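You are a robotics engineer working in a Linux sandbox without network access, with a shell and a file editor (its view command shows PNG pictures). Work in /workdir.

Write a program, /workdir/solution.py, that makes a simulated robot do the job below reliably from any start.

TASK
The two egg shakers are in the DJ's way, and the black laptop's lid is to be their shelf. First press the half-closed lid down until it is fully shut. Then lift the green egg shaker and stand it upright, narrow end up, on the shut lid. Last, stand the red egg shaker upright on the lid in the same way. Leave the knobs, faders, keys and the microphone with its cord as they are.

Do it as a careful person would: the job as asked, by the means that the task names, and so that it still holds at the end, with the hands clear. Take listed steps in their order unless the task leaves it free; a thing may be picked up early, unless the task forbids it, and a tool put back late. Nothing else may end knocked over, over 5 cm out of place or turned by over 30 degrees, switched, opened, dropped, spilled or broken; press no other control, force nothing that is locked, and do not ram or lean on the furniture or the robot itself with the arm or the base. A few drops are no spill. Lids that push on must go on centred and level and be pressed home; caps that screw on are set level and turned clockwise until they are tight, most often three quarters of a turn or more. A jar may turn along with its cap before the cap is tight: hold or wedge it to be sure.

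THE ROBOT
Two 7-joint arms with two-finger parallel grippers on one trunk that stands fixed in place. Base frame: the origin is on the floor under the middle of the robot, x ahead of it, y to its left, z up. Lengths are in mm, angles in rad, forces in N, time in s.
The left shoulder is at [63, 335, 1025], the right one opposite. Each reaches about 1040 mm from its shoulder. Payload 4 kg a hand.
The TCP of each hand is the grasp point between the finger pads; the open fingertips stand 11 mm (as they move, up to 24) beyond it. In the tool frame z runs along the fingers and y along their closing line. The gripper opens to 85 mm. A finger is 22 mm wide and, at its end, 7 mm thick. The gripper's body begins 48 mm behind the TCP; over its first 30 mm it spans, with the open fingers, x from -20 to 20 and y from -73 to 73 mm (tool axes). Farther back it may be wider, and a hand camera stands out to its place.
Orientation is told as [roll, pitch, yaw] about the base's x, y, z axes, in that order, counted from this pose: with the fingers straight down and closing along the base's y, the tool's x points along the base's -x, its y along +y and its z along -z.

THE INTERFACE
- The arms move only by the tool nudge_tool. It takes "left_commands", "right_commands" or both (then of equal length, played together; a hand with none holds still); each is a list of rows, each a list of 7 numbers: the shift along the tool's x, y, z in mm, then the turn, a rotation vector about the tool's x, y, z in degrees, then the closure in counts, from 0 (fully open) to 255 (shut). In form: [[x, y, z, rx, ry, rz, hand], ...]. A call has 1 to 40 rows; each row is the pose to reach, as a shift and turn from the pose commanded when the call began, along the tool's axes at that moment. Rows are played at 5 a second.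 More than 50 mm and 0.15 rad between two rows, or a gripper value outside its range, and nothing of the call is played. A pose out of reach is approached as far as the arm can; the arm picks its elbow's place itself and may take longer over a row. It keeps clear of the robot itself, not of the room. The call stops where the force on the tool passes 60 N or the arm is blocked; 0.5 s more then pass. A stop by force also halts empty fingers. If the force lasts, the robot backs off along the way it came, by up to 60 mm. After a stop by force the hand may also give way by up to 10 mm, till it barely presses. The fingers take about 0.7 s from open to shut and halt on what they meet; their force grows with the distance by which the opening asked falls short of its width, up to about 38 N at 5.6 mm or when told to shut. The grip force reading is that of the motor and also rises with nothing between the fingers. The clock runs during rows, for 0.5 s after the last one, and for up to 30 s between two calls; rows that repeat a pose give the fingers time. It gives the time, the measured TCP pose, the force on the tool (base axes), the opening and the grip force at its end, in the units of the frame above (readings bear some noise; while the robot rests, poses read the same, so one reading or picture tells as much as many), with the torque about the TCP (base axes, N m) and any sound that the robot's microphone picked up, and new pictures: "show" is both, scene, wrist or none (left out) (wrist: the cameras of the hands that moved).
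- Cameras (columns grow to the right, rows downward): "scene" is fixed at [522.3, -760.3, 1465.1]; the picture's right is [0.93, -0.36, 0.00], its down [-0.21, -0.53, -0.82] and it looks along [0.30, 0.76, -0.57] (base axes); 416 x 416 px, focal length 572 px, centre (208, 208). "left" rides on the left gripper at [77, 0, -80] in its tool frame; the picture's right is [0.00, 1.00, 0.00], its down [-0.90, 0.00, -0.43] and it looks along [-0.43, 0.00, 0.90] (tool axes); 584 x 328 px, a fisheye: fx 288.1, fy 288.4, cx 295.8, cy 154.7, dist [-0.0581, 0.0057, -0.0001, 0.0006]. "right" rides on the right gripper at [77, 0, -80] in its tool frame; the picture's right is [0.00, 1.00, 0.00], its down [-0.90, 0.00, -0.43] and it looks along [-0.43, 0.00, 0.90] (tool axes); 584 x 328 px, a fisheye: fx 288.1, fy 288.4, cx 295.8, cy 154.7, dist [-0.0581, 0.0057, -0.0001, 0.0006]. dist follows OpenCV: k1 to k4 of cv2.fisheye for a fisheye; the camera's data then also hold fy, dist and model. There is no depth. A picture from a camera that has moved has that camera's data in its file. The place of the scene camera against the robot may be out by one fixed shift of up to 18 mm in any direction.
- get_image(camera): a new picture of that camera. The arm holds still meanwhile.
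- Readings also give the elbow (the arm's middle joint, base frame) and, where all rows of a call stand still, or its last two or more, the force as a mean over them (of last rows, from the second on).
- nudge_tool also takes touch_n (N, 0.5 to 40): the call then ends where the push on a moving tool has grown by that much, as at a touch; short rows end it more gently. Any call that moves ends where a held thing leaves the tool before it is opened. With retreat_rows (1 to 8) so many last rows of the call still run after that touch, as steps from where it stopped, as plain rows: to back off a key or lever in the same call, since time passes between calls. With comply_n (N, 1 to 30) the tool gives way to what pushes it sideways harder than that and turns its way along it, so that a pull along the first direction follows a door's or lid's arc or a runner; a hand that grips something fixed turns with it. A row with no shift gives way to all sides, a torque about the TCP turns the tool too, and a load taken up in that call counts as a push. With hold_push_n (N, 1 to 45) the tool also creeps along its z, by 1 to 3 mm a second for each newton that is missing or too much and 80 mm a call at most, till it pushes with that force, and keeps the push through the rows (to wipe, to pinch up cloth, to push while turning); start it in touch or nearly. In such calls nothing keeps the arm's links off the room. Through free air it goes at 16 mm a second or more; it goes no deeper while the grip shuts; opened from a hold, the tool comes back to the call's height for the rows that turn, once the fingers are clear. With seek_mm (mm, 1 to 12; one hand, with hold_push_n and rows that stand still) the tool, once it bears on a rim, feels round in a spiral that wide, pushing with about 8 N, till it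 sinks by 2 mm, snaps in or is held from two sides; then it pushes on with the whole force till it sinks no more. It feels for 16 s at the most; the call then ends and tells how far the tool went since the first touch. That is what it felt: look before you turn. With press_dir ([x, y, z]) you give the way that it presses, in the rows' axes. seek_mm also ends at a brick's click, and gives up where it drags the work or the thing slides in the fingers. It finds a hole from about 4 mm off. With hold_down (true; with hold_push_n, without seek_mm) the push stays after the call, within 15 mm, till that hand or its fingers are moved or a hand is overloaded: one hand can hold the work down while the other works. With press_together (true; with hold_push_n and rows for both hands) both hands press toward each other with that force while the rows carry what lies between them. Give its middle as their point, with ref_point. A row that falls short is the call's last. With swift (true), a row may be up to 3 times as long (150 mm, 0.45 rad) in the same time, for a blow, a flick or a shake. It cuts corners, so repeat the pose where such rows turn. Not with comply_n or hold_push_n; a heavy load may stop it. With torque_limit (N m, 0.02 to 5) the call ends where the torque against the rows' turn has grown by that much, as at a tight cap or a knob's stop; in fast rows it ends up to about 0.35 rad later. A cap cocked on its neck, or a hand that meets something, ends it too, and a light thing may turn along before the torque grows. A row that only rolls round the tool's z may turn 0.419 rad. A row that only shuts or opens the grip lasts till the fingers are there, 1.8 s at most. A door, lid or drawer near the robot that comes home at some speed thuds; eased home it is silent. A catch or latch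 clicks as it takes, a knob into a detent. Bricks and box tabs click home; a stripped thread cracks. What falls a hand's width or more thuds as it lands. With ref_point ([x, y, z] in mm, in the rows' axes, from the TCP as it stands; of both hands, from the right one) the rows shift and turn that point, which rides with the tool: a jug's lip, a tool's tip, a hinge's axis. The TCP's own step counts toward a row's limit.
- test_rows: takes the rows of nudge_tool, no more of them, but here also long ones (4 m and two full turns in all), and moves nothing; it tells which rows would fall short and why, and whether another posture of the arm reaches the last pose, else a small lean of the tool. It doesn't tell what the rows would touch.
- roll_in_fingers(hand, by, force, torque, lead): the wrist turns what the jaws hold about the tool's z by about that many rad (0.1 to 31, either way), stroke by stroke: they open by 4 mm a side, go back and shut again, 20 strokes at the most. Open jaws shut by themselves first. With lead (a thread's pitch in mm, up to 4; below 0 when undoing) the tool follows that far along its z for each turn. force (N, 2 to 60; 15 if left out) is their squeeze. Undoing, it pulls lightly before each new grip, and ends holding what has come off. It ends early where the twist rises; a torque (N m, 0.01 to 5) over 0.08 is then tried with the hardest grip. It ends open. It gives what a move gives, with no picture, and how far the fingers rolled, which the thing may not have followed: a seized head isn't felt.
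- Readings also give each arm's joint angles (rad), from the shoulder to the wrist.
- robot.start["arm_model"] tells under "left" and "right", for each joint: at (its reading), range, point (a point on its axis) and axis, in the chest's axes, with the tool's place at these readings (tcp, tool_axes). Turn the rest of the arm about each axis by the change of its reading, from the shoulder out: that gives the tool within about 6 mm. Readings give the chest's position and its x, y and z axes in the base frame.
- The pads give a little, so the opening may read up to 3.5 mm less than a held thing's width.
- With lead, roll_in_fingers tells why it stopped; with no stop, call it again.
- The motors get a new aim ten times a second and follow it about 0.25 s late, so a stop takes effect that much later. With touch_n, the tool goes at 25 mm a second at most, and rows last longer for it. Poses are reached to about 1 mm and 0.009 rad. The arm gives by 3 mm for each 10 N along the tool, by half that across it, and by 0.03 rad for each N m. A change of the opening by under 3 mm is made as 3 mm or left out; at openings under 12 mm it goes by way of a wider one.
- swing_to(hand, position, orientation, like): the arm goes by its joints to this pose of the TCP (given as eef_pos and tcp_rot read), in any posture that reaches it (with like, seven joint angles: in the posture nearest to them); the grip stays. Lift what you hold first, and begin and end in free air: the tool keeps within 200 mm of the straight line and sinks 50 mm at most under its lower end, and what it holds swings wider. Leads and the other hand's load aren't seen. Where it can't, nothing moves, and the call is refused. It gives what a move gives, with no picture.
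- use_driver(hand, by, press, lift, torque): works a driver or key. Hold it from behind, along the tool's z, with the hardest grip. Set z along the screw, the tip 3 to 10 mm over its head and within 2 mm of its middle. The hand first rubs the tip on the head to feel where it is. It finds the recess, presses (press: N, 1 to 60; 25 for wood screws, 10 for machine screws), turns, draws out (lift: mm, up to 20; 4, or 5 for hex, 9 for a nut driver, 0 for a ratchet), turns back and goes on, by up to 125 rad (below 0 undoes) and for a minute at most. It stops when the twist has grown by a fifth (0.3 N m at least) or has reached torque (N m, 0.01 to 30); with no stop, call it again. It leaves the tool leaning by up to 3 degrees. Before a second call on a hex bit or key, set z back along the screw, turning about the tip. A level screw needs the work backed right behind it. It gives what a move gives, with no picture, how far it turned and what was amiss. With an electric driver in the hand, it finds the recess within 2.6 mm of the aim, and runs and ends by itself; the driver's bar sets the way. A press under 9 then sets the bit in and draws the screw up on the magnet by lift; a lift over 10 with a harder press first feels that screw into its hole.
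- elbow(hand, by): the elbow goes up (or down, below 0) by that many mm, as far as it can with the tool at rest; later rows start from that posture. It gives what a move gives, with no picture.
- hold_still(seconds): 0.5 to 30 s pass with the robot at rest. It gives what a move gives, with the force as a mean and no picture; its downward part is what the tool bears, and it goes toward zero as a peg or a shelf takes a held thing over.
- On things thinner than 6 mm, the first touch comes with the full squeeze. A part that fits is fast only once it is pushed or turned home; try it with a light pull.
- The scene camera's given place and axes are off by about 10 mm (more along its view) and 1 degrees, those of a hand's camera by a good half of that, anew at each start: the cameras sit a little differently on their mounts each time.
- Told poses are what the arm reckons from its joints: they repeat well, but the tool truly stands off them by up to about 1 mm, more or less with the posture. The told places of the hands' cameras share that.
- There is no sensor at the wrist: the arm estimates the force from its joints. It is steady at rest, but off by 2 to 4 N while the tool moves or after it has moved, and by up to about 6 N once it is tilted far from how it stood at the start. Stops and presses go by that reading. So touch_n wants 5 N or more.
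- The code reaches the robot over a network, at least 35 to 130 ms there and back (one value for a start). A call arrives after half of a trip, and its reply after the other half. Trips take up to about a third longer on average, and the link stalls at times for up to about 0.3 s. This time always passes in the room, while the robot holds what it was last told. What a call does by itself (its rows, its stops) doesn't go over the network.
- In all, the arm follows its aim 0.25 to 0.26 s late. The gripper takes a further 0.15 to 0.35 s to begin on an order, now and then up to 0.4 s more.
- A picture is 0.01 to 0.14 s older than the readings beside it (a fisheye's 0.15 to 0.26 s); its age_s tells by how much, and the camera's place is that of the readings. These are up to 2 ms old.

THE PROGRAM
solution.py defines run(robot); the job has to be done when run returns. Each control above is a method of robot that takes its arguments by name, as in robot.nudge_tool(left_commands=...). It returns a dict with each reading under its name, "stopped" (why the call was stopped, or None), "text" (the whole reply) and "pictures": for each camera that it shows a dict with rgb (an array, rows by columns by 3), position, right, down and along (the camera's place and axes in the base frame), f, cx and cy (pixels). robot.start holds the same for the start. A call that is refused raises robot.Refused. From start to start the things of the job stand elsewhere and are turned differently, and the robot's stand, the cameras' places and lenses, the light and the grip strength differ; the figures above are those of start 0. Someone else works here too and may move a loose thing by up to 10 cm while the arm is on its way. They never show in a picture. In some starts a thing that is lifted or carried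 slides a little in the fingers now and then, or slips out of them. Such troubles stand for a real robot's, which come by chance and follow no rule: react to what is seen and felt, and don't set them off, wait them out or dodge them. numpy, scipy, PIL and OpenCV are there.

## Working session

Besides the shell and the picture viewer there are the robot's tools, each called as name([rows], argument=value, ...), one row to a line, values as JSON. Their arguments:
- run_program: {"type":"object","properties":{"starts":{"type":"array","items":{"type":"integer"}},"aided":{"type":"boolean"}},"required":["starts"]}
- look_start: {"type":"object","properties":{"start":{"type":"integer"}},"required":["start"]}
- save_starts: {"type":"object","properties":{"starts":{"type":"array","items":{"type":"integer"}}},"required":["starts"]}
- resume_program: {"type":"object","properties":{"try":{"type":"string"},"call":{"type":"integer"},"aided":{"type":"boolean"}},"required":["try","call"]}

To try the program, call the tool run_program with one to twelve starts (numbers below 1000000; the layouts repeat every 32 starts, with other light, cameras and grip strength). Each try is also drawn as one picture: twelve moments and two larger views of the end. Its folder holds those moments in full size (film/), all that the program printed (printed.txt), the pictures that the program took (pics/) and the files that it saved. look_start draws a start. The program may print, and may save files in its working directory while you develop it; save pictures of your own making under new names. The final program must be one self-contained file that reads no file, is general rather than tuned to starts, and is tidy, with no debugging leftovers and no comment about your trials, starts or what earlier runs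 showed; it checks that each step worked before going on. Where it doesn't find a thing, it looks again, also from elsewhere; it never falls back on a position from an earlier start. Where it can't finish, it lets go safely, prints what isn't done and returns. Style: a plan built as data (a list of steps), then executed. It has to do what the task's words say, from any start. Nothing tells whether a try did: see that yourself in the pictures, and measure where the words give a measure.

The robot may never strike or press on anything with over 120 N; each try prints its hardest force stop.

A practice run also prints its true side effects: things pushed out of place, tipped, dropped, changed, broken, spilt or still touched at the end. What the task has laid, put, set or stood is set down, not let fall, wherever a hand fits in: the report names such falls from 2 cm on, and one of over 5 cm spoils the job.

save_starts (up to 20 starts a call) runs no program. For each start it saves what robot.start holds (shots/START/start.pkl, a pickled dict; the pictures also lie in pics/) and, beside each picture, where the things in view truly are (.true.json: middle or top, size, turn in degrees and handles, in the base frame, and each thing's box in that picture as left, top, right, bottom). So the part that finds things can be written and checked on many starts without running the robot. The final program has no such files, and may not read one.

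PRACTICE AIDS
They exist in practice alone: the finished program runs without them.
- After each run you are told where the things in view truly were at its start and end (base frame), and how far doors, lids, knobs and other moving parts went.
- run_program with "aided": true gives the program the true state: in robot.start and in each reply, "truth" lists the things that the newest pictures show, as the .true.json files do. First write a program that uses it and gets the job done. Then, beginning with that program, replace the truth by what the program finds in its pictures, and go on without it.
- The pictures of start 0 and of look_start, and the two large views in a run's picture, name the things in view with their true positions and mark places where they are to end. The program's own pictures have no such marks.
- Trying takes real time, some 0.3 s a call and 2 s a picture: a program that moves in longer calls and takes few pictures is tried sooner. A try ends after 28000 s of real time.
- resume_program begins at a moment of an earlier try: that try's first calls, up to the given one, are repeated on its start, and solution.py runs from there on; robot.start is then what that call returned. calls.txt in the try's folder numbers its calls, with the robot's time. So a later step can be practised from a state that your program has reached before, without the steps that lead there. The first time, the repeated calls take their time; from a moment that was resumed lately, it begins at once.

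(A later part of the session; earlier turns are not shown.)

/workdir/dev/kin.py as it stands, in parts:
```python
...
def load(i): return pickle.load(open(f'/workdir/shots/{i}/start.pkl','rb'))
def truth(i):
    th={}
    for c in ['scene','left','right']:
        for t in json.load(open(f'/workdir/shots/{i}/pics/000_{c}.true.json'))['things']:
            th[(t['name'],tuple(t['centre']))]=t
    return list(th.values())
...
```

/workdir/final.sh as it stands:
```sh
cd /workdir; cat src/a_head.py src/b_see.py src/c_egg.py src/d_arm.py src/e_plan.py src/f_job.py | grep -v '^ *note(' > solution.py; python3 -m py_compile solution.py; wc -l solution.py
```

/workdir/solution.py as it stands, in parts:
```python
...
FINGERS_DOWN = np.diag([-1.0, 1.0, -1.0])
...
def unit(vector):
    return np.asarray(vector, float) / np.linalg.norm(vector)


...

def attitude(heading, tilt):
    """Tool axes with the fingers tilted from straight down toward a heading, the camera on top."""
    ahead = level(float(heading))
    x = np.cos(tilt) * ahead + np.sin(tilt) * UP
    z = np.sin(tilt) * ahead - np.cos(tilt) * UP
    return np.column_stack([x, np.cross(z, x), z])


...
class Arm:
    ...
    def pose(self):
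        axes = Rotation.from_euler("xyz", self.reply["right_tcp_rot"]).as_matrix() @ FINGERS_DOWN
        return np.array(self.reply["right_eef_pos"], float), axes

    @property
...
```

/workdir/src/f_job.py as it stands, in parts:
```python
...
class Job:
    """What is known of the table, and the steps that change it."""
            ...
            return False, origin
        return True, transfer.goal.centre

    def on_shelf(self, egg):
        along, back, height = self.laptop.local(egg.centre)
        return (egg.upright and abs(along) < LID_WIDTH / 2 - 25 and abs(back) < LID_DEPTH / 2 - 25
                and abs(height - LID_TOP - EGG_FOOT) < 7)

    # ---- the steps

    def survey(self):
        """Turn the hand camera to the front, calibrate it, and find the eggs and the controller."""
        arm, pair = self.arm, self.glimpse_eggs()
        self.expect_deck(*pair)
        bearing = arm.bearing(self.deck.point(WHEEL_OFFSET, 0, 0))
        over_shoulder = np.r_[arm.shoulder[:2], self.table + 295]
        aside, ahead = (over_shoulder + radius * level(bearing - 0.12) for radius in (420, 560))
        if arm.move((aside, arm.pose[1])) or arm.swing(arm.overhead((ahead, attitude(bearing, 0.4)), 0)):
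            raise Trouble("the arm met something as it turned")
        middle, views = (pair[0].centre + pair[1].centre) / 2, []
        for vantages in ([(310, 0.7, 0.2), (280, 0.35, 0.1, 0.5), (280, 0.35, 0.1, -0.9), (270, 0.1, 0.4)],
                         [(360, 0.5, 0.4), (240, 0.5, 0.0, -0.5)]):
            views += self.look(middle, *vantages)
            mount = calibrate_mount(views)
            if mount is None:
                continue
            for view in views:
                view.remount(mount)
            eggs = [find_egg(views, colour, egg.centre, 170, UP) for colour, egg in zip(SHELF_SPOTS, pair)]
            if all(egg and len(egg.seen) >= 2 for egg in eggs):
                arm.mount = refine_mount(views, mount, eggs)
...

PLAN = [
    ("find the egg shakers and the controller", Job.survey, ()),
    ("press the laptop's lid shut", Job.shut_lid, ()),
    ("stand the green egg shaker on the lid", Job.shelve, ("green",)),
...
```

View /tmp/left.png

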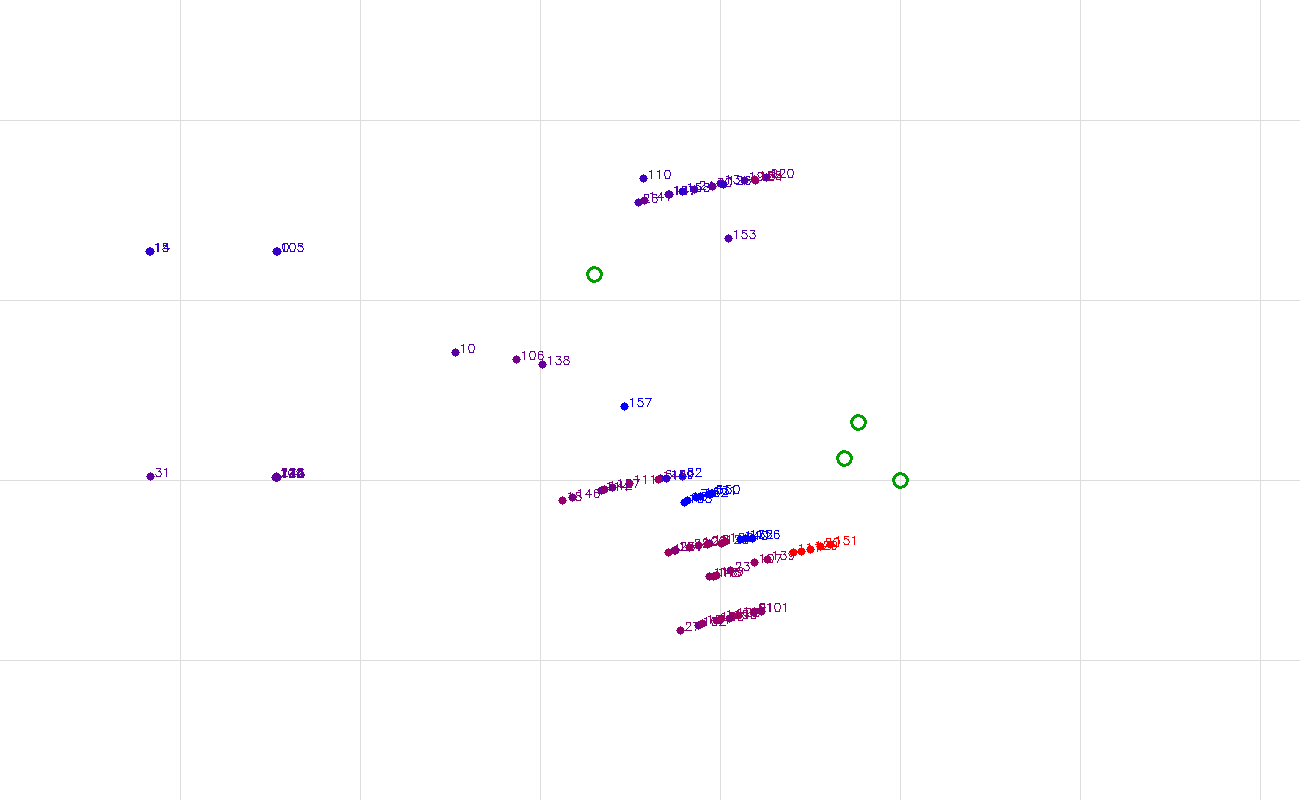

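```bash
cd /workdir && cat src/z_debug*; python3 - <<'E'
import sys,os,numpy as np,pickle,glob
sys.path.insert(0,'/workdir/dev'); import kin
S=sorted(int(x) for x in os.listdir('/workdir/shots'))
for n in S:
    s=kin.load(n)
    v=[s[k] for k in ('left_contact_force','left_moment','right_contact_force','right_moment')]
    if np.abs(v).max()>0: print(n,v,s['left_eef_pos'],s['right_eef_pos'])
L=pickle.load(open('runs/027_start157/log.pkl','rb')); print(type(L),len(L)); print(L[0] if len(str(L[0]))<1500 else str(L[0])[:1500])
E
```

```text
import pickle, time
np.set_printoptions(precision=2, suppress=True, linewidth=250)
NOTES = open("notes.txt", "w"); LOG = []
def note(*a):
    print(*[round(float(x), 2) if isinstance(x, (float, np.floating)) else x for x in a], file=NOTES, flush=True)
def swivel(arm, q):
    elbow, wrist = arm.chain(q)[1][[3, 5]] - arm.shoulder; right = unit(np.cross(wrist, UP))
    return np.degrees(np.arctan2(elbow @ right, elbow @ np.cross(right, unit(wrist))))
DROP = False
class Spy:
    def __init__(self, robot): self.r = robot; self.start = robot.start; self.Refused = robot.Refused; self.arm = Arm(robot); g = np.random.default_rng(int(robot.start['pictures']['scene']['rgb'].sum())); self.carries = 0; self.which = g.integers(1, 3); self.share = g.uniform(0.1, 0.8); self.tip = np.array([0, 0, g.choice([-1, 1]) * g.uniform(0, 60)])
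    def __getattr__(self, name):
        def call(**k):
            rows = k.get('right_commands')
            if DROP and rows and rows[0][6] == 255 and LOG[-1][2].get('right_finger_gap', 0) > 30 and np.linalg.norm(rows[-1][:3]) > 140:
                self.carries += 1
                if self.carries == self.which:
                    n = max(1, int(self.share * len(rows))); note('DROP', self.which, n, len(rows), self.tip)
                    w = self.tip; tw = Rotation.from_rotvec
                    part = [list(x) for x in rows[:n + 3]]
                    for i, x in enumerate(part):
                        x[3:6] = (tw(x[3:6], degrees=True) * tw(w * min(1, (i + 1) / 4), degrees=True)).as_rotvec(degrees=True).tolist() if n >= 4 else x[3:6]
                        if i >= n: x[6] = 100.
                    r = self.r.nudge_tool(right_commands=part, swift=True); LOG.append(('inject', k, r))
                    for rows in [[0, 0, 0, 0, 0, 0, 100]] * 2 + [[0, 0, -20, 0, 0, 0, 100], [0, 0, -40, 0, 0, 0, 100]], [[0, 0, 0, 0, 0, 0, 255]] * 3:
                        r = self.r.nudge_tool(right_commands=rows); LOG.append(('inject', k, r))
                    return dict(r, stopped='the held thing left the tool')
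            r = getattr(self.r, name)(**k); LOG.append((name, k, r))
            if name != 'get_image':
                q = np.array(r['right_joint angles'])
                note('   #%d' % len(LOG), name[:5], r['time_s'], np.round(r['right_eef_pos']), 'gap', r['right_finger_gap'], 'sw %.0f' % swivel(self.arm, q), q, (r['stopped'] or '')[:90])
            return r
        return call
_run = run
def run(robot):
    try: _run(Spy(robot))
    finally: pickle.dump(LOG, open('log.pkl', 'wb'))
6 [[1.3, 2.5, 1.5], [-0.23, 0.03, 0.15], [0.0, 0.0, 0.0], [0.0, 0.0, 0.0]] [443.6, 122.3, 1102.2] [389.5, -243.9, 1148.7]
157 [[-0.2, 0.3, 0.5], [-0.04, -0.04, 0.0], [0.0, 0.0, 0.0], [0.0, 0.0, 0.0]] [447.7, 107.0, 1053.3] [392.6, -239.1, 1166.8]
<class 'list'> 67
('nudge_tool', {'right_commands': [[-13.833490135750651, -25.74820071845548, 12.895181726192959, 0.0, 0.0, 0.0, 0.0], [-27.666980271501302, -51.49640143691093, 25.790363452386146, 0.0, 0.0, 0.0, 0.0], [-41.50047040725195, -77.24460215536638, 38.685545178579105, 0.0, 0.0, 0.0, 0.0], [-55.333960543002604, -102.99280287382183, 51.580726904772064, 0.0, 0.0, 0.0, 0.0], [-69.16745067875326, -128.74100359227734, 64.47590863096525, 0.0, 0.0, 0.0, 0.0], [-83.0009408145039, -154.4892043107328, 77.37109035715821, 0.0, 0.0, 0.0, 0.0]]}, {'stopped': None, 'text': "time_s: 1.9\nleft_eef_pos: [447.6, 107.1, 1053.5]\nleft_tcp_rot: [-0.004, -0.002, 0.002]\nleft_contact_force: [0.1, 0.3, 0.6]\nleft_moment: [0.0, 0.0, 0.05]\nleft_finger_gap: 85.3\nleft_grasp_force: 0.1\nleft_joint angles: [0.169, 0.38, -0.52, 1.415, 0.187, 1.391, 2.45]\nleft_elbow: [212.1, 310.0, 1416.9]\nright_eef_pos: [476.3, -393.5, 1089.7]\nright_tcp_rot: [0.002, 0.002, 0.0]\nright_contact_force: [-0.5, 3.2, 2.0]\nright_moment: [-0.38, -0.09, -0.05]\nright_finger_gap: 85.3\nright_grasp_force: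 0.2\nright_joint angles: [-0.693, 0.354, -0.787, 1.391, 0.246, 1.497, 3.061]\nright_elbow: [165.0, -426.0, 1421.1]\nright joints allow a turn about the tool's z of: [6.283, 0.0]\nchest position: [-0.1, 0.1, 1024.8]\nchest axes: [[1.0, 0.0, 0.0], [0.0, 1.0, 0.0], [0.0, 0.0, 1.0]]", 'time_s': 1.9, 'left_eef_pos': [447.6, 107.1, 1053.5], 'left_tcp_rot': [-0.004, -0.002, 0.002], 'left_contact_force': [0.1, 0.3, 0.6], 'left_moment': [0.0, 0
```

```bash
cd /workdir && python3 - <<'E'
import sys,os,numpy as np,pickle,glob,cv2
np.set_printoptions(precision=2,suppress=True,linewidth=200)
for d in sorted(glob.glob('runs/02[4-7]_*')):
    if not os.path.exists(d+'/log.pkl'): continue
    L=pickle.load(open(d+'/log.pkl','rb'))
    F=np.array([r['left_contact_force'] for n,k,r in L if 'left_contact_force' in r]); P=np.array([r['left_eef_pos'] for n,k,r in L if 'left_eef_pos' in r])
    print(d,len(F),F.mean(0),F.std(0),P[0],P[-1]-P[0])
ims=[cv2.imread(f'shots/6/pics/000_{c}.png') for c in ('left','right','scene')]
sc=cv2.resize(ims[2][:140,60:400],None,fx=3.4,fy=3.4,interpolation=cv2.INTER_CUBIC)
top=np.hstack(ims[:2])
sc=np.pad(sc,((0,0),(0,top.shape[1]-sc.shape[1]),(0,0)))
cv2.imwrite('/tmp/v6.png',np.vstack([top,sc]))
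sys.path.insert(0,'/workdir/dev'); import kin
print([t for t in kin.truth(6) if 'micro' in t['name']])
E
```

```text
runs/027_start106 44 [-0.61 -0.01  0.28] [0.89 1.08 0.94] [ 372.1  -58.1 1145.1] [0.1 0.1 0.1]
runs/027_start118 45 [ 0.34  2.23 -0.9 ] [0.47 0.54 0.33] [ 373.7  335.6 1129.2] [ 0.  -0.2  0. ]
runs/027_start157 45 [-0.16  0.22 -0.82] [0.31 0.27 0.66] [ 447.6  107.1 1053.5] [ 0.1 -0.1 -0.1]
runs/027_start159 45 [0.03 0.98 0.15] [0.31 0.36 0.23] [ 373.    48.5 1093. ] [ 0.   0.1 -0.1]
runs/027_start82 46 [-0.64 -1.76  0.05] [0.67 0.62 0.61] [ 374.2   39.6 1053.3] [ 0.   0.1 -0.1]
[{'name': 'broadcast microphone', 'centre': [445.0, -12.0, 1203.0], 'handles': [[435.0, -36.0, 1206.0]], 'moves': 'turns', 'axis': [-0.92, 0.39, 0.0], 'pivot': [458.0, 19.0, 1198.0], 'now': 0.2, 'shut_open': [-40.0, 30.0], 'box': [544, 274, 585, 349]}, {'name': 'microphone yoke', 'centre': [477.0, 11.0, 1234.0], 'handles': [[458.0, 19.0, 1259.0]], 'moves': 'turns', 'axis': [0.0, 0.0, 1.0], 'pivot': [458.0, 19.0, 1306.0], 'now': 0.1, 'shut_open': [-60.0, 60.0]}]
```

View /tmp/v6.png

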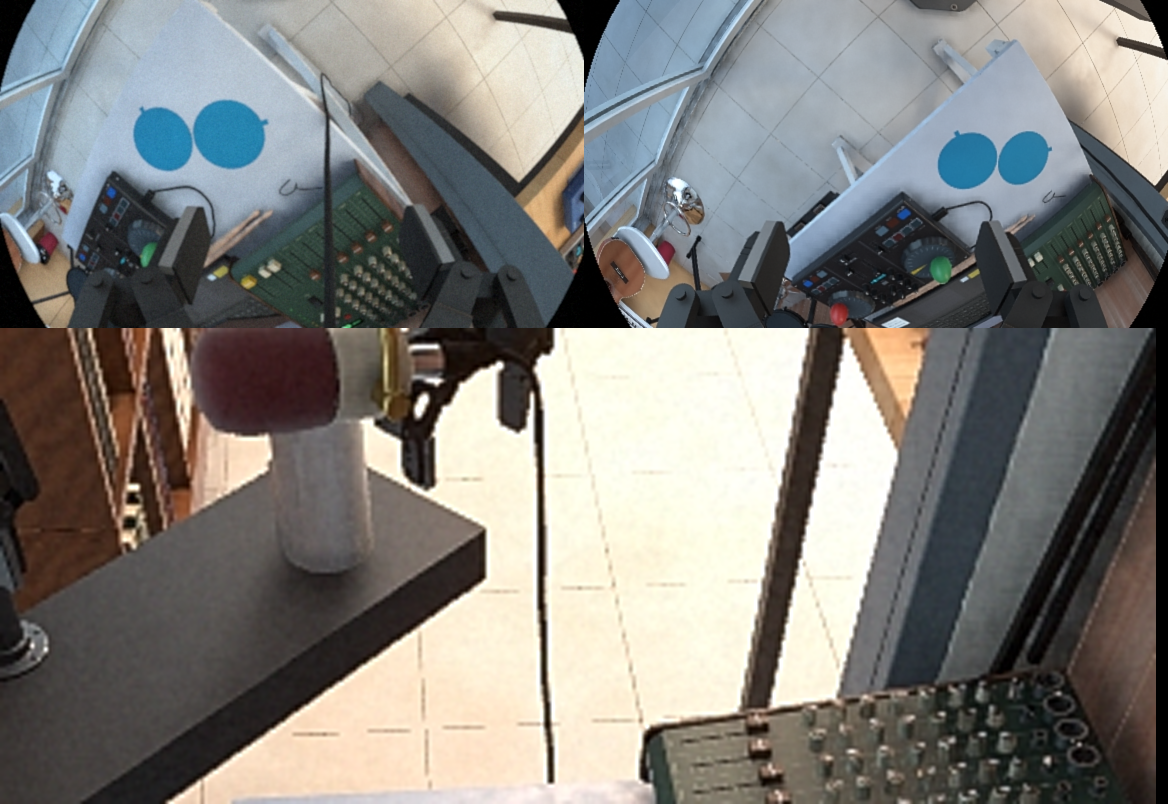

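```bash
cd /workdir && python3 - <<'E'
p='src/f_job.py' if __import__('os').path.exists('src/f_job.py') else 'src/f_job'
s=open(p).read()
s=s.replace('''    # ---- the steps

    def survey(self):''','''    # ---- the steps

    def free_idle_hand(self):
        """Should the left hand bear on something, such as the cord, draw it off and toward its shoulder."""
        start = self.robot.start
        push = np.array(start["left_contact_force"]) * [1, 1, 0]
        if np.linalg.norm(push) < 0.1:
            return
        homeward = (self.arm.shoulder * [1, -1, 1] - start["left_eef_pos"]) * [1, 1, 0]
        way = unit(unit(push) + 0.8 * unit(homeward)) @ tool_axes(start["left_tcp_rot"])
        rows = [[*(distance * way), 0, 0, 0, 0] for distance in (*range(5, 81, 5), -15)]
        if self.robot.nudge_tool(left_commands=rows[:-1], touch_n=8)["stopped"]:
            self.robot.nudge_tool(left_commands=rows[-1:])

    def survey(self):''')
s=s.replace('''PLAN = [
''','''PLAN = [
    ("see that the idle hand is clear", Job.free_idle_hand, ()),
''')
open(p,'w').write(s)
import glob
p=glob.glob('src/d_arm*')[0]; s=open(p).read()
s=s.replace('''        axes = Rotation.from_euler("xyz", self.reply["right_tcp_rot"]).as_matrix() @ FINGERS_DOWN
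        return np.array(self.reply["right_eef_pos"], float), axes
''','''        return np.array(self.reply["right_eef_pos"], float), tool_axes(self.reply["right_tcp_rot"])
''')
open(p,'w').write(s)
p=glob.glob('src/a_head*')[0]; s=open(p).read()
s=s.replace('''def attitude(heading, tilt):''','''def tool_axes(orientation):
    return Rotation.from_euler("xyz", orientation).as_matrix() @ FINGERS_DOWN


def attitude(heading, tilt):''')
open(p,'w').write(s)
E
grep -n "tool_axes" src/*; sh build.sh; python3 -c "import ast;ast.parse(open('/workdir/solution.py').read())"; cat build.sh final.sh
```

```text
src/a_head.py:70:def tool_axes(orientation):
src/d_arm.py:16:        self.rest_pose = chest @ model["tcp"] + origin, chest @ np.array(model["tool_axes"]).T
src/d_arm.py:23:        return np.array(self.reply["right_eef_pos"], float), tool_axes(self.reply["right_tcp_rot"])
src/f_job.py:208:        way = unit(unit(push) + 0.8 * unit(homeward)) @ tool_axes(start["left_tcp_rot"])
1137 solution.py
cd /workdir; cat src/a_head.py src/b_see.py src/c_egg.py src/d_arm.py src/e_plan.py src/f_job.py src/z_debug.py > solution.py; python3 -m py_compile solution.py; wc -l solution.py
cd /workdir; cat src/a_head.py src/b_see.py src/c_egg.py src/d_arm.py src/e_plan.py src/f_job.py | grep -v '^ *note(' > solution.py; python3 -m py_compile solution.py; wc -l solution.py
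```

save_starts(starts=[200,201,202,203,204,205,206,207,208,209,210,211,212,213,214,215,216,217,218,219])

```text
shots/200: start.pkl, pics/000_scene.true.json, pics/000_right.true.json, pics/000_left.true.json
shots/201: start.pkl, pics/000_scene.true.json, pics/000_right.true.json, pics/000_left.true.json
shots/202: start.pkl, pics/000_scene.true.json, pics/000_right.true.json, pics/000_left.true.json
shots/203: start.pkl, pics/000_scene.true.json, pics/000_right.true.json, pics/000_left.true.json
shots/204: start.pkl, pics/000_scene.true.json, pics/000_right.true.json, pics/000_left.true.json
shots/205: start.pkl, pics/000_scene.true.json, pics/000_right.true.json, pics/000_left.true.json
shots/206: start.pkl, pics/000_scene.true.json, pics/000_right.true.json, pics/000_left.true.json
shots/207: start.pkl, pics/000_scene.true.json, pics/000_right.true.json, pics/000_left.true.json
shots/208: start.pkl, pics/000_scene.true.json, pics/000_right.true.json, pics/000_left.true.json
shots/209: start.pkl, pics/000_scene.true.json, pics/000_right.true.json, pics/000_left.true.json
shots/210: start.pkl, pics/000_scene.true.json, pics/000_right.true.json, pics/000_left.true.json
shots/211: start.pkl, pics/000_scene.true.json, pics/000_right.true.json, pics/000_left.true.json
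shots/212: start.pkl, pics/000_scene.true.json, pics/000_right.true.json, pics/000_left.true.json
shots/213: start.pkl, pics/000_scene.true.json, pics/000_right.true.json, pics/000_left.true.json
shots/214: start.pkl, pics/000_scene.true.json, pics/000_right.true.json, pics/000_left.true.json
shots/215: start.pkl, pics/000_scene.true.json, pics/000_right.true.json, pics/000_left.true.json
shots/216: start.pkl, pics/000_scene.true.json, pics/000_right.true.json, pics/000_left.true.json
shots/217: start.pkl, pics/000_scene.true.json, pics/000_right.true.json, pics/000_left.true.json
shots/218: start.pkl, pics/000_scene.true.json, pics/000_right.true.json, pics/000_left.true.json
shots/219: start.pkl, pics/000_scene.true.json, pics/000_right.true.json, pics/000_left.true.json
```

save_starts(starts=[220,221,222,223,224,225,226,227,228,229,230,231,232,233,234,235,236,237,238,239])

```text
shots/220: start.pkl, pics/000_scene.true.json, pics/000_right.true.json, pics/000_left.true.json
shots/221: start.pkl, pics/000_scene.true.json, pics/000_right.true.json, pics/000_left.true.json
shots/222: start.pkl, pics/000_scene.true.json, pics/000_right.true.json, pics/000_left.true.json
shots/223: start.pkl, pics/000_scene.true.json, pics/000_right.true.json, pics/000_left.true.json
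shots/224: start.pkl, pics/000_scene.true.json, pics/000_right.true.json, pics/000_left.true.json
shots/225: start.pkl, pics/000_scene.true.json, pics/000_right.true.json, pics/000_left.true.json
shots/226: start.pkl, pics/000_scene.true.json, pics/000_right.true.json, pics/000_left.true.json
shots/227: start.pkl, pics/000_scene.true.json, pics/000_right.true.json, pics/000_left.true.json
shots/228: start.pkl, pics/000_scene.true.json, pics/000_right.true.json, pics/000_left.true.json
shots/229: start.pkl, pics/000_scene.true.json, pics/000_right.true.json, pics/000_left.true.json
shots/230: start.pkl, pics/000_scene.true.json, pics/000_right.true.json, pics/000_left.true.json
shots/231: start.pkl, pics/000_scene.true.json, pics/000_right.true.json, pics/000_left.true.json
shots/232: start.pkl, pics/000_scene.true.json, pics/000_right.true.json, pics/000_left.true.json
shots/233: start.pkl, pics/000_scene.true.json, pics/000_right.true.json, pics/000_left.true.json
shots/234: start.pkl, pics/000_scene.true.json, pics/000_right.true.json, pics/000_left.true.json
shots/235: start.pkl, pics/000_scene.true.json, pics/000_right.true.json, pics/000_left.true.json
shots/236: start.pkl, pics/000_scene.true.json, pics/000_right.true.json, pics/000_left.true.json
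shots/237: start.pkl, pics/000_scene.true.json, pics/000_right.true.json, pics/000_left.true.json
shots/238: start.pkl, pics/000_scene.true.json, pics/000_right.true.json, pics/000_left.true.json
shots/239: start.pkl, pics/000_scene.true.json, pics/000_right.true.json, pics/000_left.true.json
```

save_starts(starts=[240,241,242,243,244,245,246,247,248,249,250,251,252,253,254,255,256,257,258,259])

```text
shots/240: start.pkl, pics/000_scene.true.json, pics/000_right.true.json, pics/000_left.true.json
shots/241: start.pkl, pics/000_scene.true.json, pics/000_right.true.json, pics/000_left.true.json
shots/242: start.pkl, pics/000_scene.true.json, pics/000_right.true.json, pics/000_left.true.json
shots/243: start.pkl, pics/000_scene.true.json, pics/000_right.true.json, pics/000_left.true.json
shots/244: start.pkl, pics/000_scene.true.json, pics/000_right.true.json, pics/000_left.true.json
shots/245: start.pkl, pics/000_scene.true.json, pics/000_right.true.json, pics/000_left.true.json
shots/246: start.pkl, pics/000_scene.true.json, pics/000_right.true.json, pics/000_left.true.json
shots/247: start.pkl, pics/000_scene.true.json, pics/000_right.true.json, pics/000_left.true.json
shots/248: start.pkl, pics/000_scene.true.json, pics/000_right.true.json, pics/000_left.true.json
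shots/249: start.pkl, pics/000_scene.true.json, pics/000_right.true.json, pics/000_left.true.json
shots/250: start.pkl, pics/000_scene.true.json, pics/000_right.true.json, pics/000_left.true.json
shots/251: start.pkl, pics/000_scene.true.json, pics/000_right.true.json, pics/000_left.true.json
shots/252: start.pkl, pics/000_scene.true.json, pics/000_right.true.json, pics/000_left.true.json
shots/253: start.pkl, pics/000_scene.true.json, pics/000_right.true.json, pics/000_left.true.json
shots/254: start.pkl, pics/000_scene.true.json, pics/000_right.true.json, pics/000_left.true.json
shots/255: start.pkl, pics/000_scene.true.json, pics/000_right.true.json, pics/000_left.true.json
shots/256: start.pkl, pics/000_scene.true.json, pics/000_right.true.json, pics/000_left.true.json
shots/257: start.pkl, pics/000_scene.true.json, pics/000_right.true.json, pics/000_left.true.json
shots/258: start.pkl, pics/000_scene.true.json, pics/000_right.true.json, pics/000_left.true.json
shots/259: start.pkl, pics/000_scene.true.json, pics/000_right.true.json, pics/000_left.true.json
```

```bash
cd /workdir && cat > dev/w13.py <<'E'
import sys,os,numpy as np
sys.path.insert(0,'/workdir/dev'); import kin
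S=sorted(int(x) for x in os.listdir('/workdir/shots'))
for n in S:
    s=kin.load(n); T=kin.truth(n); m=next((t['centre'] for t in T if t['name']=='broadcast microphone'),None)
    v=[s[k] for k in ('left_contact_force','left_moment','right_contact_force','right_moment')]
    p=s['left_eef_pos']; r=np.hypot(*p[:2])
    odd=m and (min(abs(m[0]-x) for x in (372,407,443,305))>1 or min(abs(m[1]-y) for y in (25,-11,-46,-81,60,-271))>1)
    if np.abs(v).max()>0 or odd or (400<r<520 and p[1]<300): print(n,n%32,v,p,s['right_eef_pos'],m)
print(len(S))
E
python3 dev/w13.py
```

```text
6 6 [[1.3, 2.5, 1.5], [-0.23, 0.03, 0.15], [0.0, 0.0, 0.0], [0.0, 0.0, 0.0]] [443.6, 122.3, 1102.2] [389.5, -243.9, 1148.7] [445.0, -12.0, 1203.0]
157 29 [[-0.2, 0.3, 0.5], [-0.04, -0.04, 0.0], [0.0, 0.0, 0.0], [0.0, 0.0, 0.0]] [447.7, 107.0, 1053.3] [392.6, -239.1, 1166.8] [427.0, -59.0, 1203.0]
159 31 [[0.0, 0.0, 0.0], [0.0, 0.0, 0.0], [0.0, 0.0, 0.0], [0.0, 0.0, 0.0]] [373.0, 48.5, 1093.0] [470.3, -404.3, 1129.0] [422.0, -109.0, 1203.0]
202 10 [[0.0, 0.0, 0.0], [0.0, 0.0, 0.0], [0.0, 0.0, 0.0], [0.0, 0.0, 0.0]] [453.2, -79.0, 1091.0] [400.4, -602.4, 1092.7] [305.0, -271.0, 1203.0]
204 12 [[-0.2, 0.4, 0.6], [-0.06, -0.04, 0.01], [0.0, 0.0, 0.0], [0.0, 0.0, 0.0]] [447.1, 105.9, 1052.7] [396.8, -233.9, 1158.2] [428.0, -60.0, 1203.0]
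213 21 [[0.0, 0.0, 0.0], [0.0, 0.0, 0.0], [0.0, 0.0, 0.0], [0.0, 0.0, 0.0]] [440.8, 130.8, 1098.6] [400.9, -226.2, 1122.3] [443.0, -11.0, 1203.0]
229 5 [[0.0, 0.0, 0.0], [0.0, 0.0, 0.0], [0.0, 0.0, 0.0], [0.0, 0.0, 0.0]] [435.3, 148.2, 1072.9] [445.7, -311.0, 1088.7] None
234 10 [[0.0, 0.0, 0.0], [0.0, 0.0, 0.0], [0.0, 0.0, 0.0], [0.0, 0.0, 0.0]] [452.1, -83.2, 1092.5] [357.0, -459.4, 1148.7] None
249 25 [[-0.3, 0.6, 0.5], [-0.07, -0.03, 0.0], [0.0, 0.0, 0.0], [0.0, 0.0, 0.0]] [443.7, 121.5, 1052.1] [455.2, -296.5, 1076.5] [412.0, -50.0, 1203.0]
153
```

run_program(starts=[6,204,249,213,202])

```text
start 6: the program ran to its end; ended at 127 s after 77 calls; force stops 0; side effects: none; picture: runs/031_start6/film.png
truly, at the start (base frame, mm): laptop lid middle [983.0, -52.0, 885.0], turned to 30.0 degrees (shut 0.0, open 116.0); egg shaker middle [715.0, -134.0, 879.0], turned 40.0 degrees; laptop middle [973.0, -62.0, 810.0], turned -45.0 degrees; egg shaker middle [878.0, -341.0, 879.0], turned -140.0 degrees; broadcast microphone middle [445.0, -12.0, 1203.0], turned to 0.2 degrees (shut -40.0, open 30.0); microphone yoke middle [477.0, 11.0, 1234.0], turned to 0.1 degrees (shut -60.0, open 60.0); mixer channel one fader middle [629.0, 250.0, 880.0], slid to 57.0 (shut 0.0, open 60.0); mixer channel two fader middle [647.0, 228.0, 879.0], slid to 54.0 (shut 0.0, open 60.0); jog wheel cover middle [522.0, 20.0, 800.0], turned 110.0 degrees; mixer channel three fader middle [669.0, 210.0, 880.0], slid to 57.0 (shut 0.0, open 60.0); mixer channel four fader middle [690.0, 190.0, 880.0], slid to 57.0 (shut 0.0, open 60.0); mixer channel one pan knob middle [657.0, 278.0, 886.0], turned to 135.0 degrees (shut 0.0, open 270.0); twist tie middle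 [613.0, 124.0, 802.0], turned -135.0 degrees; mixer channel two pan knob middle [677.0, 258.0, 886.0], turned to 135.0 degrees (shut 0.0, open 270.0); mixer channel five fader middle [710.0, 170.0, 880.0], slid to 57.0 (shut 0.0, open 60.0); mixer channel three pan knob middle [698.0, 238.0, 886.0], turned to 135.0 degrees (shut 0.0, open 270.0)
truly, at the end (base frame, mm): laptop lid middle [972.0, -63.0, 826.0], turned to -0.0 degrees (shut 0.0, open 116.0); egg shaker middle [879.0, -52.0, 857.0], turned 29.0 degrees; laptop middle [973.0, -62.0, 810.0], turned -45.0 degrees; egg shaker middle [968.0, -133.0, 857.0], turned -117.0 degrees; controller left gain knob middle [812.0, -171.0, 846.0], turned to 135.0 degrees (shut 0.0, open 270.0); controller left treble knob middle [794.0, -189.0, 846.0], turned to 135.0 degrees (shut 0.0, open 270.0); controller browse knob middle [837.0, -199.0, 845.0], turned to 0.0 degrees (shut 0.0, open 270.0); controller left bass knob middle [777.0, -207.0, 846.0], turned to 135.0 degrees (shut 0.0, open 270.0); controller master knob middle [816.0, -221.0, 846.0], turned to 135.0 degrees (shut 0.0, open 270.0); controller right gain knob middle [866.0, -225.0, 846.0], turned to 135.0 degrees (shut 0.0, open 270.0); controller left filter knob middle [759.0, -225.0, 846.0], turned to 135.0 degrees (shut 0.0, open 270.0); controller right treble knob middle [848.0, -242.0, 846.0], turned to 135.0 degrees (shut 0.0, open 270.0); left jog wheel middle [720.0, -151.0, 844.0], turned to -1.2 degrees (shut 0.0, open 360.0); microphone yoke middle [477.0, 11.0, 1234.0], turned to 0.1 degrees (shut -60.0, open 60.0); controller load key middle [800.0, -238.0, 837.0], slid to -0.0 (shut 0.0, open 2.0); broadcast microphone middle [445.0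, -12.0, 1203.0], turned to 0.2 degrees (shut -40.0, open 30.0)
truly, parts that move: laptop lid turns from 0 (shut) to 116 (open) degrees: 30 at the start, -0 to 30 on the way, -0 at the end; broadcast microphone turns from -40 (shut) to 30 (open) degrees: 0.2 at the start, 0.2 to 0.2 on the way, 0.2 at the end; microphone yoke turns from -60 (shut) to 60 (open) degrees: 0.1 at the start, 0.1 to 0.1 on the way, 0.1 at the end; mixer channel one fader slides from 0 (shut) to 60 (open) mm: 57 at the start, 57 to 57 on the way, 57 at the end; mixer channel two fader slides from 0 (shut) to 60 (open) mm: 54 at the start, 54 to 54 on the way, 54 at the end; mixer channel three fader slides from 0 (shut) to 60 (open) mm: 57 at the start, 57 to 57 on the way, 57 at the end; mixer channel four fader slides from 0 (shut) to 60 (open) mm: 57 at the start, 57 to 57 on the way, 57 at the end; mixer channel one pan knob turns from 0 (shut) to 270 (open) degrees: 135 at the start, 135 to 135 on the way, 135 at the end
Done: see that the idle hand is clear.
Done: find the egg shakers and the controller.
Done: press the laptop's lid shut.
Done: stand the green egg shaker on the lid.
Done: stand the red egg shaker on the lid.
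Done: check the shelf with the hand clear.

start 204: the program ran to its end; ended at 113 s after 67 calls; force stops 0; side effects: none; picture: runs/031_start204/film.png
truly, at the start (base frame, mm): laptop lid middle [948.0, -87.0, 885.0], turned to 30.0 degrees (shut 0.0, open 116.0); egg shaker middle [659.0, -205.0, 879.0], turned 139.0 degrees; laptop middle [938.0, -97.0, 810.0], turned -45.0 degrees; egg shaker middle [853.0, -352.0, 879.0], turned -135.0 degrees; broadcast microphone middle [428.0, -60.0, 1203.0], turned to -0.1 degrees (shut -40.0, open 30.0); mixer channel one fader middle [594.0, 215.0, 880.0], slid to 57.0 (shut 0.0, open 60.0); mixer channel two fader middle [612.0, 193.0, 879.0], slid to 54.0 (shut 0.0, open 60.0); mixer channel three fader middle [634.0, 175.0, 880.0], slid to 57.0 (shut 0.0, open 60.0); mixer channel four fader middle [654.0, 154.0, 880.0], slid to 57.0 (shut 0.0, open 60.0); mixer channel one pan knob middle [622.0, 243.0, 886.0], turned to 135.0 degrees (shut 0.0, open 270.0); mixer channel two pan knob middle [642.0, 223.0, 886.0], turned to 135.0 degrees (shut 0.0, open 270.0); jog wheel cover middle [487.0, -15.0, 800.0], turned 110.0 degrees; twist tie middle [578.0, 89.0, 802.0], turned -135.0 degrees; mixer channel five fader middle [674.0, 134.0, 880.0], slid to 57.0 (shut 0.0, open 60.0); mixer channel three pan knob middle [662.0, 203.0, 886.0], turned to 135.0 degrees (shut 0.0, open 270.0); mixer channel one echo knob middle [638.0, 259.0, 889.0], turned to 0.0 degrees (shut 0.0, open 270.0)
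truly, at the end (base frame, mm): laptop lid middle [936.0, -99.0, 826.0], turned to -0.0 degrees (shut 0.0, open 116.0); egg shaker middle [841.0, -81.0, 857.0], turned 134.0 degrees; laptop middle [938.0, -97.0, 810.0], turned -45.0 degrees; egg shaker middle [927.0, -166.0, 857.0], turned -110.0 degrees; controller left gain knob middle [776.0, -207.0, 846.0], turned to 135.0 degrees (shut 0.0, open 270.0); controller left treble knob middle [759.0, -225.0, 846.0], turned to 135.0 degrees (shut 0.0, open 270.0); controller browse knob middle [802.0, -235.0, 845.0], turned to 0.0 degrees (shut 0.0, open 270.0); controller left bass knob middle [741.0, -242.0, 846.0], turned to 135.0 degrees (shut 0.0, open 270.0); controller master knob middle [781.0, -256.0, 846.0], turned to 135.0 degrees (shut 0.0, open 270.0); left jog wheel middle [684.0, -186.0, 844.0], turned to -1.0 degrees (shut 0.0, open 360.0); controller right gain knob middle [831.0, -260.0, 846.0], turned to 135.0 degrees (shut 0.0, open 270.0); controller left filter knob middle [724.0, -260.0, 846.0], turned to 135.0 degrees (shut 0.0, open 270.0); controller right treble knob middle [813.0, -278.0, 846.0], turned to 135.0 degrees (shut 0.0, open 270.0); controller load key middle [764.0, -273.0, 837.0], slid to -0.0 (shut 0.0, open 2.0); controller right bass knob middle [796.0, -296.0, 846.0], turned to 135.0 degrees (shut 0.0, open 270.0); controller left channel fader middle [721.0, -289.0, 843.0], slid to 40.0 (shut 0.0, open 40.0)
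truly, parts that move: laptop lid turns from 0 (shut) to 116 (open) degrees: 30 at the start, -0 to 30 on the way, -0 at the end; broadcast microphone turns from -40 (shut) to 30 (open) degrees: -0.1 at the start, -0.2 to -0.1 on the way, -0.2 at the end; mixer channel one fader slides from 0 (shut) to 60 (open) mm: 57 at the start, 57 to 57 on the way, 57 at the end; mixer channel two fader slides from 0 (shut) to 60 (open) mm: 54 at the start, 54 to 54 on the way, 54 at the end; mixer channel three fader slides from 0 (shut) to 60 (open) mm: 57 at the start, 57 to 57 on the way, 57 at the end; mixer channel four fader slides from 0 (shut) to 60 (open) mm: 57 at the start, 57 to 57 on the way, 57 at the end; mixer channel one pan knob turns from 0 (shut) to 270 (open) degrees: 135 at the start, 135 to 135 on the way, 135 at the end; mixer channel two pan knob turns from 0 (shut) to 270 (open) degrees: 135 at the start, 135 to 135 on the way, 135 at the end
Done: see that the idle hand is clear.
Done: find the egg shakers and the controller.
Done: press the laptop's lid shut.
Done: stand the green egg shaker on the lid.
Done: stand the red egg shaker on the lid.
Done: check the shelf with the hand clear.

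start 249: the program ran to its end; ended at 112 s after 67 calls; force stops 0; side effects: none; picture: runs/031_start249/film.png
truly, at the start (base frame, mm): laptop lid middle [948.0, -87.0, 885.0], turned to 30.0 degrees (shut 0.0, open 116.0); egg shaker middle [686.0, -205.0, 879.0], turned 103.0 degrees; laptop middle [938.0, -97.0, 810.0], turned -45.0 degrees; egg shaker middle [842.0, -368.0, 879.0], turned -5.0 degrees; broadcast microphone middle [412.0, -50.0, 1203.0], turned to -0.1 degrees (shut -40.0, open 30.0); microphone yoke middle [444.0, -26.0, 1234.0], turned to -0.1 degrees (shut -60.0, open 60.0); mixer channel one fader middle [594.0, 215.0, 880.0], slid to 57.0 (shut 0.0, open 60.0); mixer channel two fader middle [612.0, 193.0, 879.0], slid to 54.0 (shut 0.0, open 60.0); mixer channel three fader middle [634.0, 175.0, 880.0], slid to 57.0 (shut 0.0, open 60.0); mixer channel one pan knob middle [622.0, 243.0, 886.0], turned to 135.0 degrees (shut 0.0, open 270.0); controller left play key middle [574.0, -242.0, 837.0], slid to -0.0 (shut 0.0, open 2.0); mixer channel four fader middle [654.0, 154.0, 880.0], slid to 57.0 (shut 0.0, open 60.0); mixer channel two pan knob middle [642.0, 223.0, 886.0], turned to 135.0 degrees (shut 0.0, open 270.0); controller left cue key middle [593.0, -261.0, 837.0], slid to -0.0 (shut 0.0, open 2.0); mixer channel three pan knob middle [662.0, 203.0, 886.0], turned to 135.0 degrees (shut 0.0, open 270.0); twist tie middle [578.0, 89.0, 802.0], turned -135.0 degrees
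truly, at the end (base frame, mm): laptop lid middle [936.0, -99.0, 826.0], turned to -0.0 degrees (shut 0.0, open 116.0); egg shaker middle [842.0, -78.0, 857.0], turned 97.0 degrees; laptop middle [938.0, -97.0, 810.0], turned -45.0 degrees; egg shaker middle [926.0, -161.0, 857.0], turned 21.0 degrees; controller left gain knob middle [776.0, -207.0, 846.0], turned to 135.0 degrees (shut 0.0, open 270.0); controller left treble knob middle [759.0, -225.0, 846.0], turned to 135.0 degrees (shut 0.0, open 270.0); controller browse knob middle [802.0, -235.0, 845.0], turned to 0.0 degrees (shut 0.0, open 270.0); controller left bass knob middle [741.0, -242.0, 846.0], turned to 135.0 degrees (shut 0.0, open 270.0); controller master knob middle [781.0, -256.0, 846.0], turned to 135.0 degrees (shut 0.0, open 270.0); left jog wheel middle [684.0, -186.0, 844.0], turned to 0.6 degrees (shut 0.0, open 360.0); controller right gain knob middle [831.0, -260.0, 846.0], turned to 135.0 degrees (shut 0.0, open 270.0); controller left filter knob middle [724.0, -260.0, 846.0], turned to 135.0 degrees (shut 0.0, open 270.0); controller right treble knob middle [813.0, -278.0, 846.0], turned to 135.0 degrees (shut 0.0, open 270.0); controller load key middle [764.0, -273.0, 837.0], slid to -0.0 (shut 0.0, open 2.0); controller right bass knob middle [796.0, -296.0, 846.0], turned to 135.0 degrees (shut 0.0, open 270.0); controller left channel fader middle [721.0, -289.0, 843.0], slid to 40.0 (shut 0.0, open 40.0)
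truly, parts that move: laptop lid turns from 0 (shut) to 116 (open) degrees: 30 at the start, -0 to 30 on the way, -0 at the end; broadcast microphone turns from -40 (shut) to 30 (open) degrees: -0.1 at the start, -0.2 to -0.1 on the way, -0.2 at the end; microphone yoke turns from -60 (shut) to 60 (open) degrees: -0.1 at the start, -0.1 to -0.1 on the way, -0.1 at the end; mixer channel one fader slides from 0 (shut) to 60 (open) mm: 57 at the start, 57 to 57 on the way, 57 at the end; mixer channel two fader slides from 0 (shut) to 60 (open) mm: 54 at the start, 54 to 54 on the way, 54 at the end; mixer channel three fader slides from 0 (shut) to 60 (open) mm: 57 at the start, 57 to 57 on the way, 57 at the end; mixer channel one pan knob turns from 0 (shut) to 270 (open) degrees: 135 at the start, 135 to 135 on the way, 135 at the end; controller left play key slides from 0 (shut) to 2 (open) mm: -0 at the start, -0 to -0 on the way, -0 at the end
Done: see that the idle hand is clear.
Done: find the egg shakers and the controller.
Done: press the laptop's lid shut.
Done: stand the green egg shaker on the lid.
Done: stand the red egg shaker on the lid.
Done: check the shelf with the hand clear.

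start 213: the program ran to its end; ended at 110 s after 66 calls; force stops 0; side effects: none; picture: runs/031_start213/film.png
truly, at the start (base frame, mm): laptop lid middle [983.0, -52.0, 885.0], turned to 30.0 degrees (shut 0.0, open 116.0); egg shaker middle [720.0, -151.0, 879.0], turned -135.0 degrees; laptop middle [973.0, -62.0, 810.0], turned -45.0 degrees; egg shaker middle [899.0, -320.0, 879.0], turned 91.0 degrees; broadcast microphone middle [443.0, -11.0, 1203.0], turned to -0.0 degrees (shut -40.0, open 30.0); microphone yoke middle [475.0, 12.0, 1234.0], turned to 0.0 degrees (shut -60.0, open 60.0); mixer channel one fader middle [629.0, 250.0, 880.0], slid to 57.0 (shut 0.0, open 60.0); mixer channel two fader middle [647.0, 228.0, 879.0], slid to 54.0 (shut 0.0, open 60.0); mixer channel three fader middle [669.0, 210.0, 880.0], slid to 57.0 (shut 0.0, open 60.0); jog wheel cover middle [522.0, 20.0, 800.0], turned 110.0 degrees; mixer channel four fader middle [690.0, 190.0, 880.0], slid to 57.0 (shut 0.0, open 60.0); mixer channel one pan knob middle [657.0, 278.0, 886.0], turned to 135.0 degrees (shut 0.0, open 270.0); mixer channel two pan knob middle [677.0, 258.0, 886.0], turned to 135.0 degrees (shut 0.0, open 270.0); twist tie middle [613.0, 124.0, 802.0], turned -135.0 degrees; mixer channel five fader middle [710.0, 170.0, 880.0], slid to 57.0 (shut 0.0, open 60.0); mixer channel three pan knob middle [698.0, 238.0, 886.0], turned to 135.0 degrees (shut 0.0, open 270.0)
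truly, at the end (base frame, mm): laptop lid middle [972.0, -64.0, 826.0], turned to -0.0 degrees (shut 0.0, open 116.0); egg shaker middle [876.0, -39.0, 857.0], turned -145.0 degrees; laptop middle [973.0, -62.0, 810.0], turned -45.0 degrees; egg shaker middle [960.0, -124.0, 857.0], turned 116.0 degrees; broadcast microphone middle [443.0, -11.0, 1203.0], turned to -0.0 degrees (shut -40.0, open 30.0); controller left gain knob middle [812.0, -172.0, 846.0], turned to 135.0 degrees (shut 0.0, open 270.0); controller left treble knob middle [794.0, -189.0, 846.0], turned to 135.0 degrees (shut 0.0, open 270.0); controller browse knob middle [837.0, -200.0, 845.0], turned to 0.0 degrees (shut 0.0, open 270.0); controller left bass knob middle [777.0, -207.0, 846.0], turned to 135.0 degrees (shut 0.0, open 270.0); controller master knob middle [816.0, -221.0, 846.0], turned to 135.0 degrees (shut 0.0, open 270.0); left jog wheel middle [720.0, -151.0, 844.0], turned to 0.0 degrees (shut 0.0, open 360.0); controller right gain knob middle [866.0, -225.0, 846.0], turned to 135.0 degrees (shut 0.0, open 270.0); controller left filter knob middle [759.0, -225.0, 846.0], turned to 135.0 degrees (shut 0.0, open 270.0); controller right treble knob middle [848.0, -243.0, 846.0], turned to 135.0 degrees (shut 0.0, open 270.0); controller load key middle [800.0, -238.0, 837.0], slid to -0.0 (shut 0.0, open 2.0); controller right bass knob middle [831.0, -260.0, 846.0], turned to 135.0 degrees (shut 0.0, open 270.0)
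truly, parts that move: laptop lid turns from 0 (shut) to 116 (open) degrees: 30 at the start, -0 to 30 on the way, -0 at the end; broadcast microphone turns from -40 (shut) to 30 (open) degrees: -0 at the start, -0 to -0 on the way, -0 at the end; microphone yoke turns from -60 (shut) to 60 (open) degrees: 0 at the start, 0 to 0 on the way, 0 at the end; mixer channel one fader slides from 0 (shut) to 60 (open) mm: 57 at the start, 57 to 57 on the way, 57 at the end; mixer channel two fader slides from 0 (shut) to 60 (open) mm: 54 at the start, 54 to 54 on the way, 54 at the end; mixer channel three fader slides from 0 (shut) to 60 (open) mm: 57 at the start, 57 to 57 on the way, 57 at the end; mixer channel four fader slides from 0 (shut) to 60 (open) mm: 57 at the start, 57 to 57 on the way, 57 at the end; mixer channel one pan knob turns from 0 (shut) to 270 (open) degrees: 135 at the start, 135 to 135 on the way, 135 at the end
Done: see that the idle hand is clear.
Done: find the egg shakers and the controller.
Done: press the laptop's lid shut.
Done: stand the green egg shaker on the lid.
Done: stand the red egg shaker on the lid.
Done: check the shelf with the hand clear.

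start 202: the program ran to its end; ended at 99 s after 66 calls; force stops 0; side effects: none; picture: runs/031_start202/film.png
truly, at the start (base frame, mm): laptop lid middle [658.0, -682.0, 885.0], turned to 30.0 degrees (shut 0.0, open 116.0); egg shaker middle [431.0, -562.0, 879.0], turned -166.0 degrees; laptop middle [644.0, -682.0, 810.0], turned -90.0 degrees; egg shaker middle [419.0, -796.0, 879.0], turned -84.0 degrees; controller left bass knob middle [402.0, -646.0, 846.0], turned to 135.0 degrees (shut 0.0, open 270.0); left jog wheel middle [402.0, -566.0, 844.0], turned to -0.0 degrees (shut 0.0, open 360.0); controller left filter knob middle [377.0, -646.0, 846.0], turned to 135.0 degrees (shut 0.0, open 270.0); controller left treble knob middle [427.0, -646.0, 846.0], turned to 135.0 degrees (shut 0.0, open 270.0); controller left gain knob middle [452.0, -645.0, 846.0], turned to 135.0 degrees (shut 0.0, open 270.0); controller master knob middle [421.0, -684.0, 846.0], turned to 135.0 degrees (shut 0.0, open 270.0); controller left channel fader middle [356.0, -664.0, 843.0], slid to 40.0 (shut 0.0, open 40.0); controller left tempo slider middle [313.0, -615.0, 843.0], slid to 20.0 (shut 0.0, open 40.0); controller browse knob middle [451.0, -683.0, 845.0], turned to 0.0 degrees (shut 0.0, open 270.0); broadcast microphone middle [305.0, -271.0, 1203.0], turned to -0.0 degrees (shut -40.0, open 30.0); microphone yoke middle [344.0, -277.0, 1234.0], turned to 0.0 degrees (shut -60.0, open 60.0); controller load key middle [397.0, -684.0, 837.0], slid to -0.0 (shut 0.0, open 2.0)
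truly, at the end (base frame, mm): laptop lid middle [642.0, -682.0, 826.0], turned to -0.0 degrees (shut 0.0, open 116.0); egg shaker middle [590.0, -603.0, 857.0], turned -177.0 degrees; laptop middle [644.0, -682.0, 810.0], turned -90.0 degrees; egg shaker middle [589.0, -721.0, 857.0], turned -69.0 degrees; controller left gain knob middle [452.0, -645.0, 846.0], turned to 135.0 degrees (shut 0.0, open 270.0); controller left treble knob middle [427.0, -646.0, 846.0], turned to 135.0 degrees (shut 0.0, open 270.0); controller browse knob middle [451.0, -683.0, 845.0], turned to 0.0 degrees (shut 0.0, open 270.0); controller left bass knob middle [402.0, -646.0, 846.0], turned to 135.0 degrees (shut 0.0, open 270.0); controller master knob middle [421.0, -684.0, 846.0], turned to 135.0 degrees (shut 0.0, open 270.0); left jog wheel middle [402.0, -566.0, 844.0], turned to -0.3 degrees (shut 0.0, open 360.0); controller right gain knob middle [453.0, -721.0, 846.0], turned to 135.0 degrees (shut 0.0, open 270.0); controller left filter knob middle [377.0, -646.0, 846.0], turned to 135.0 degrees (shut 0.0, open 270.0); controller right treble knob middle [428.0, -722.0, 846.0], turned to 135.0 degrees (shut 0.0, open 270.0); controller load key middle [397.0, -684.0, 837.0], slid to -0.0 (shut 0.0, open 2.0); controller right bass knob middle [403.0, -722.0, 846.0], turned to 135.0 degrees (shut 0.0, open 270.0); controller left channel fader middle [356.0, -664.0, 843.0], slid to 40.0 (shut 0.0, open 40.0)
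truly, parts that move: laptop lid turns from 0 (shut) to 116 (open) degrees: 30 at the start, -0 to 30 on the way, -0 at the end; controller left bass knob turns from 0 (shut) to 270 (open) degrees: 135 at the start, 135 to 135 on the way, 135 at the end; left jog wheel turns from 0 (shut) to 360 (open) degrees: -0 at the start, -0.3 to -0 on the way, -0.3 at the end; controller left filter knob turns from 0 (shut) to 270 (open) degrees: 135 at the start, 135 to 135 on the way, 135 at the end; controller left treble knob turns from 0 (shut) to 270 (open) degrees: 135 at the start, 135 to 135 on the way, 135 at the end; controller left gain knob turns from 0 (shut) to 270 (open) degrees: 135 at the start, 135 to 135 on the way, 135 at the end; controller master knob turns from 0 (shut) to 270 (open) degrees: 135 at the start, 135 to 135 on the way, 135 at the end; controller left channel fader slides from 0 (shut) to 40 (open) mm: 40 at the start, 40 to 40 on the way, 40 at the end
Done: see that the idle hand is clear.
Done: find the egg shakers and the controller.
Done: press the laptop's lid shut.
Done: stand the green egg shaker on the lid.
Done: stand the red egg shaker on the lid.
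Done: check the shelf with the hand clear.
```

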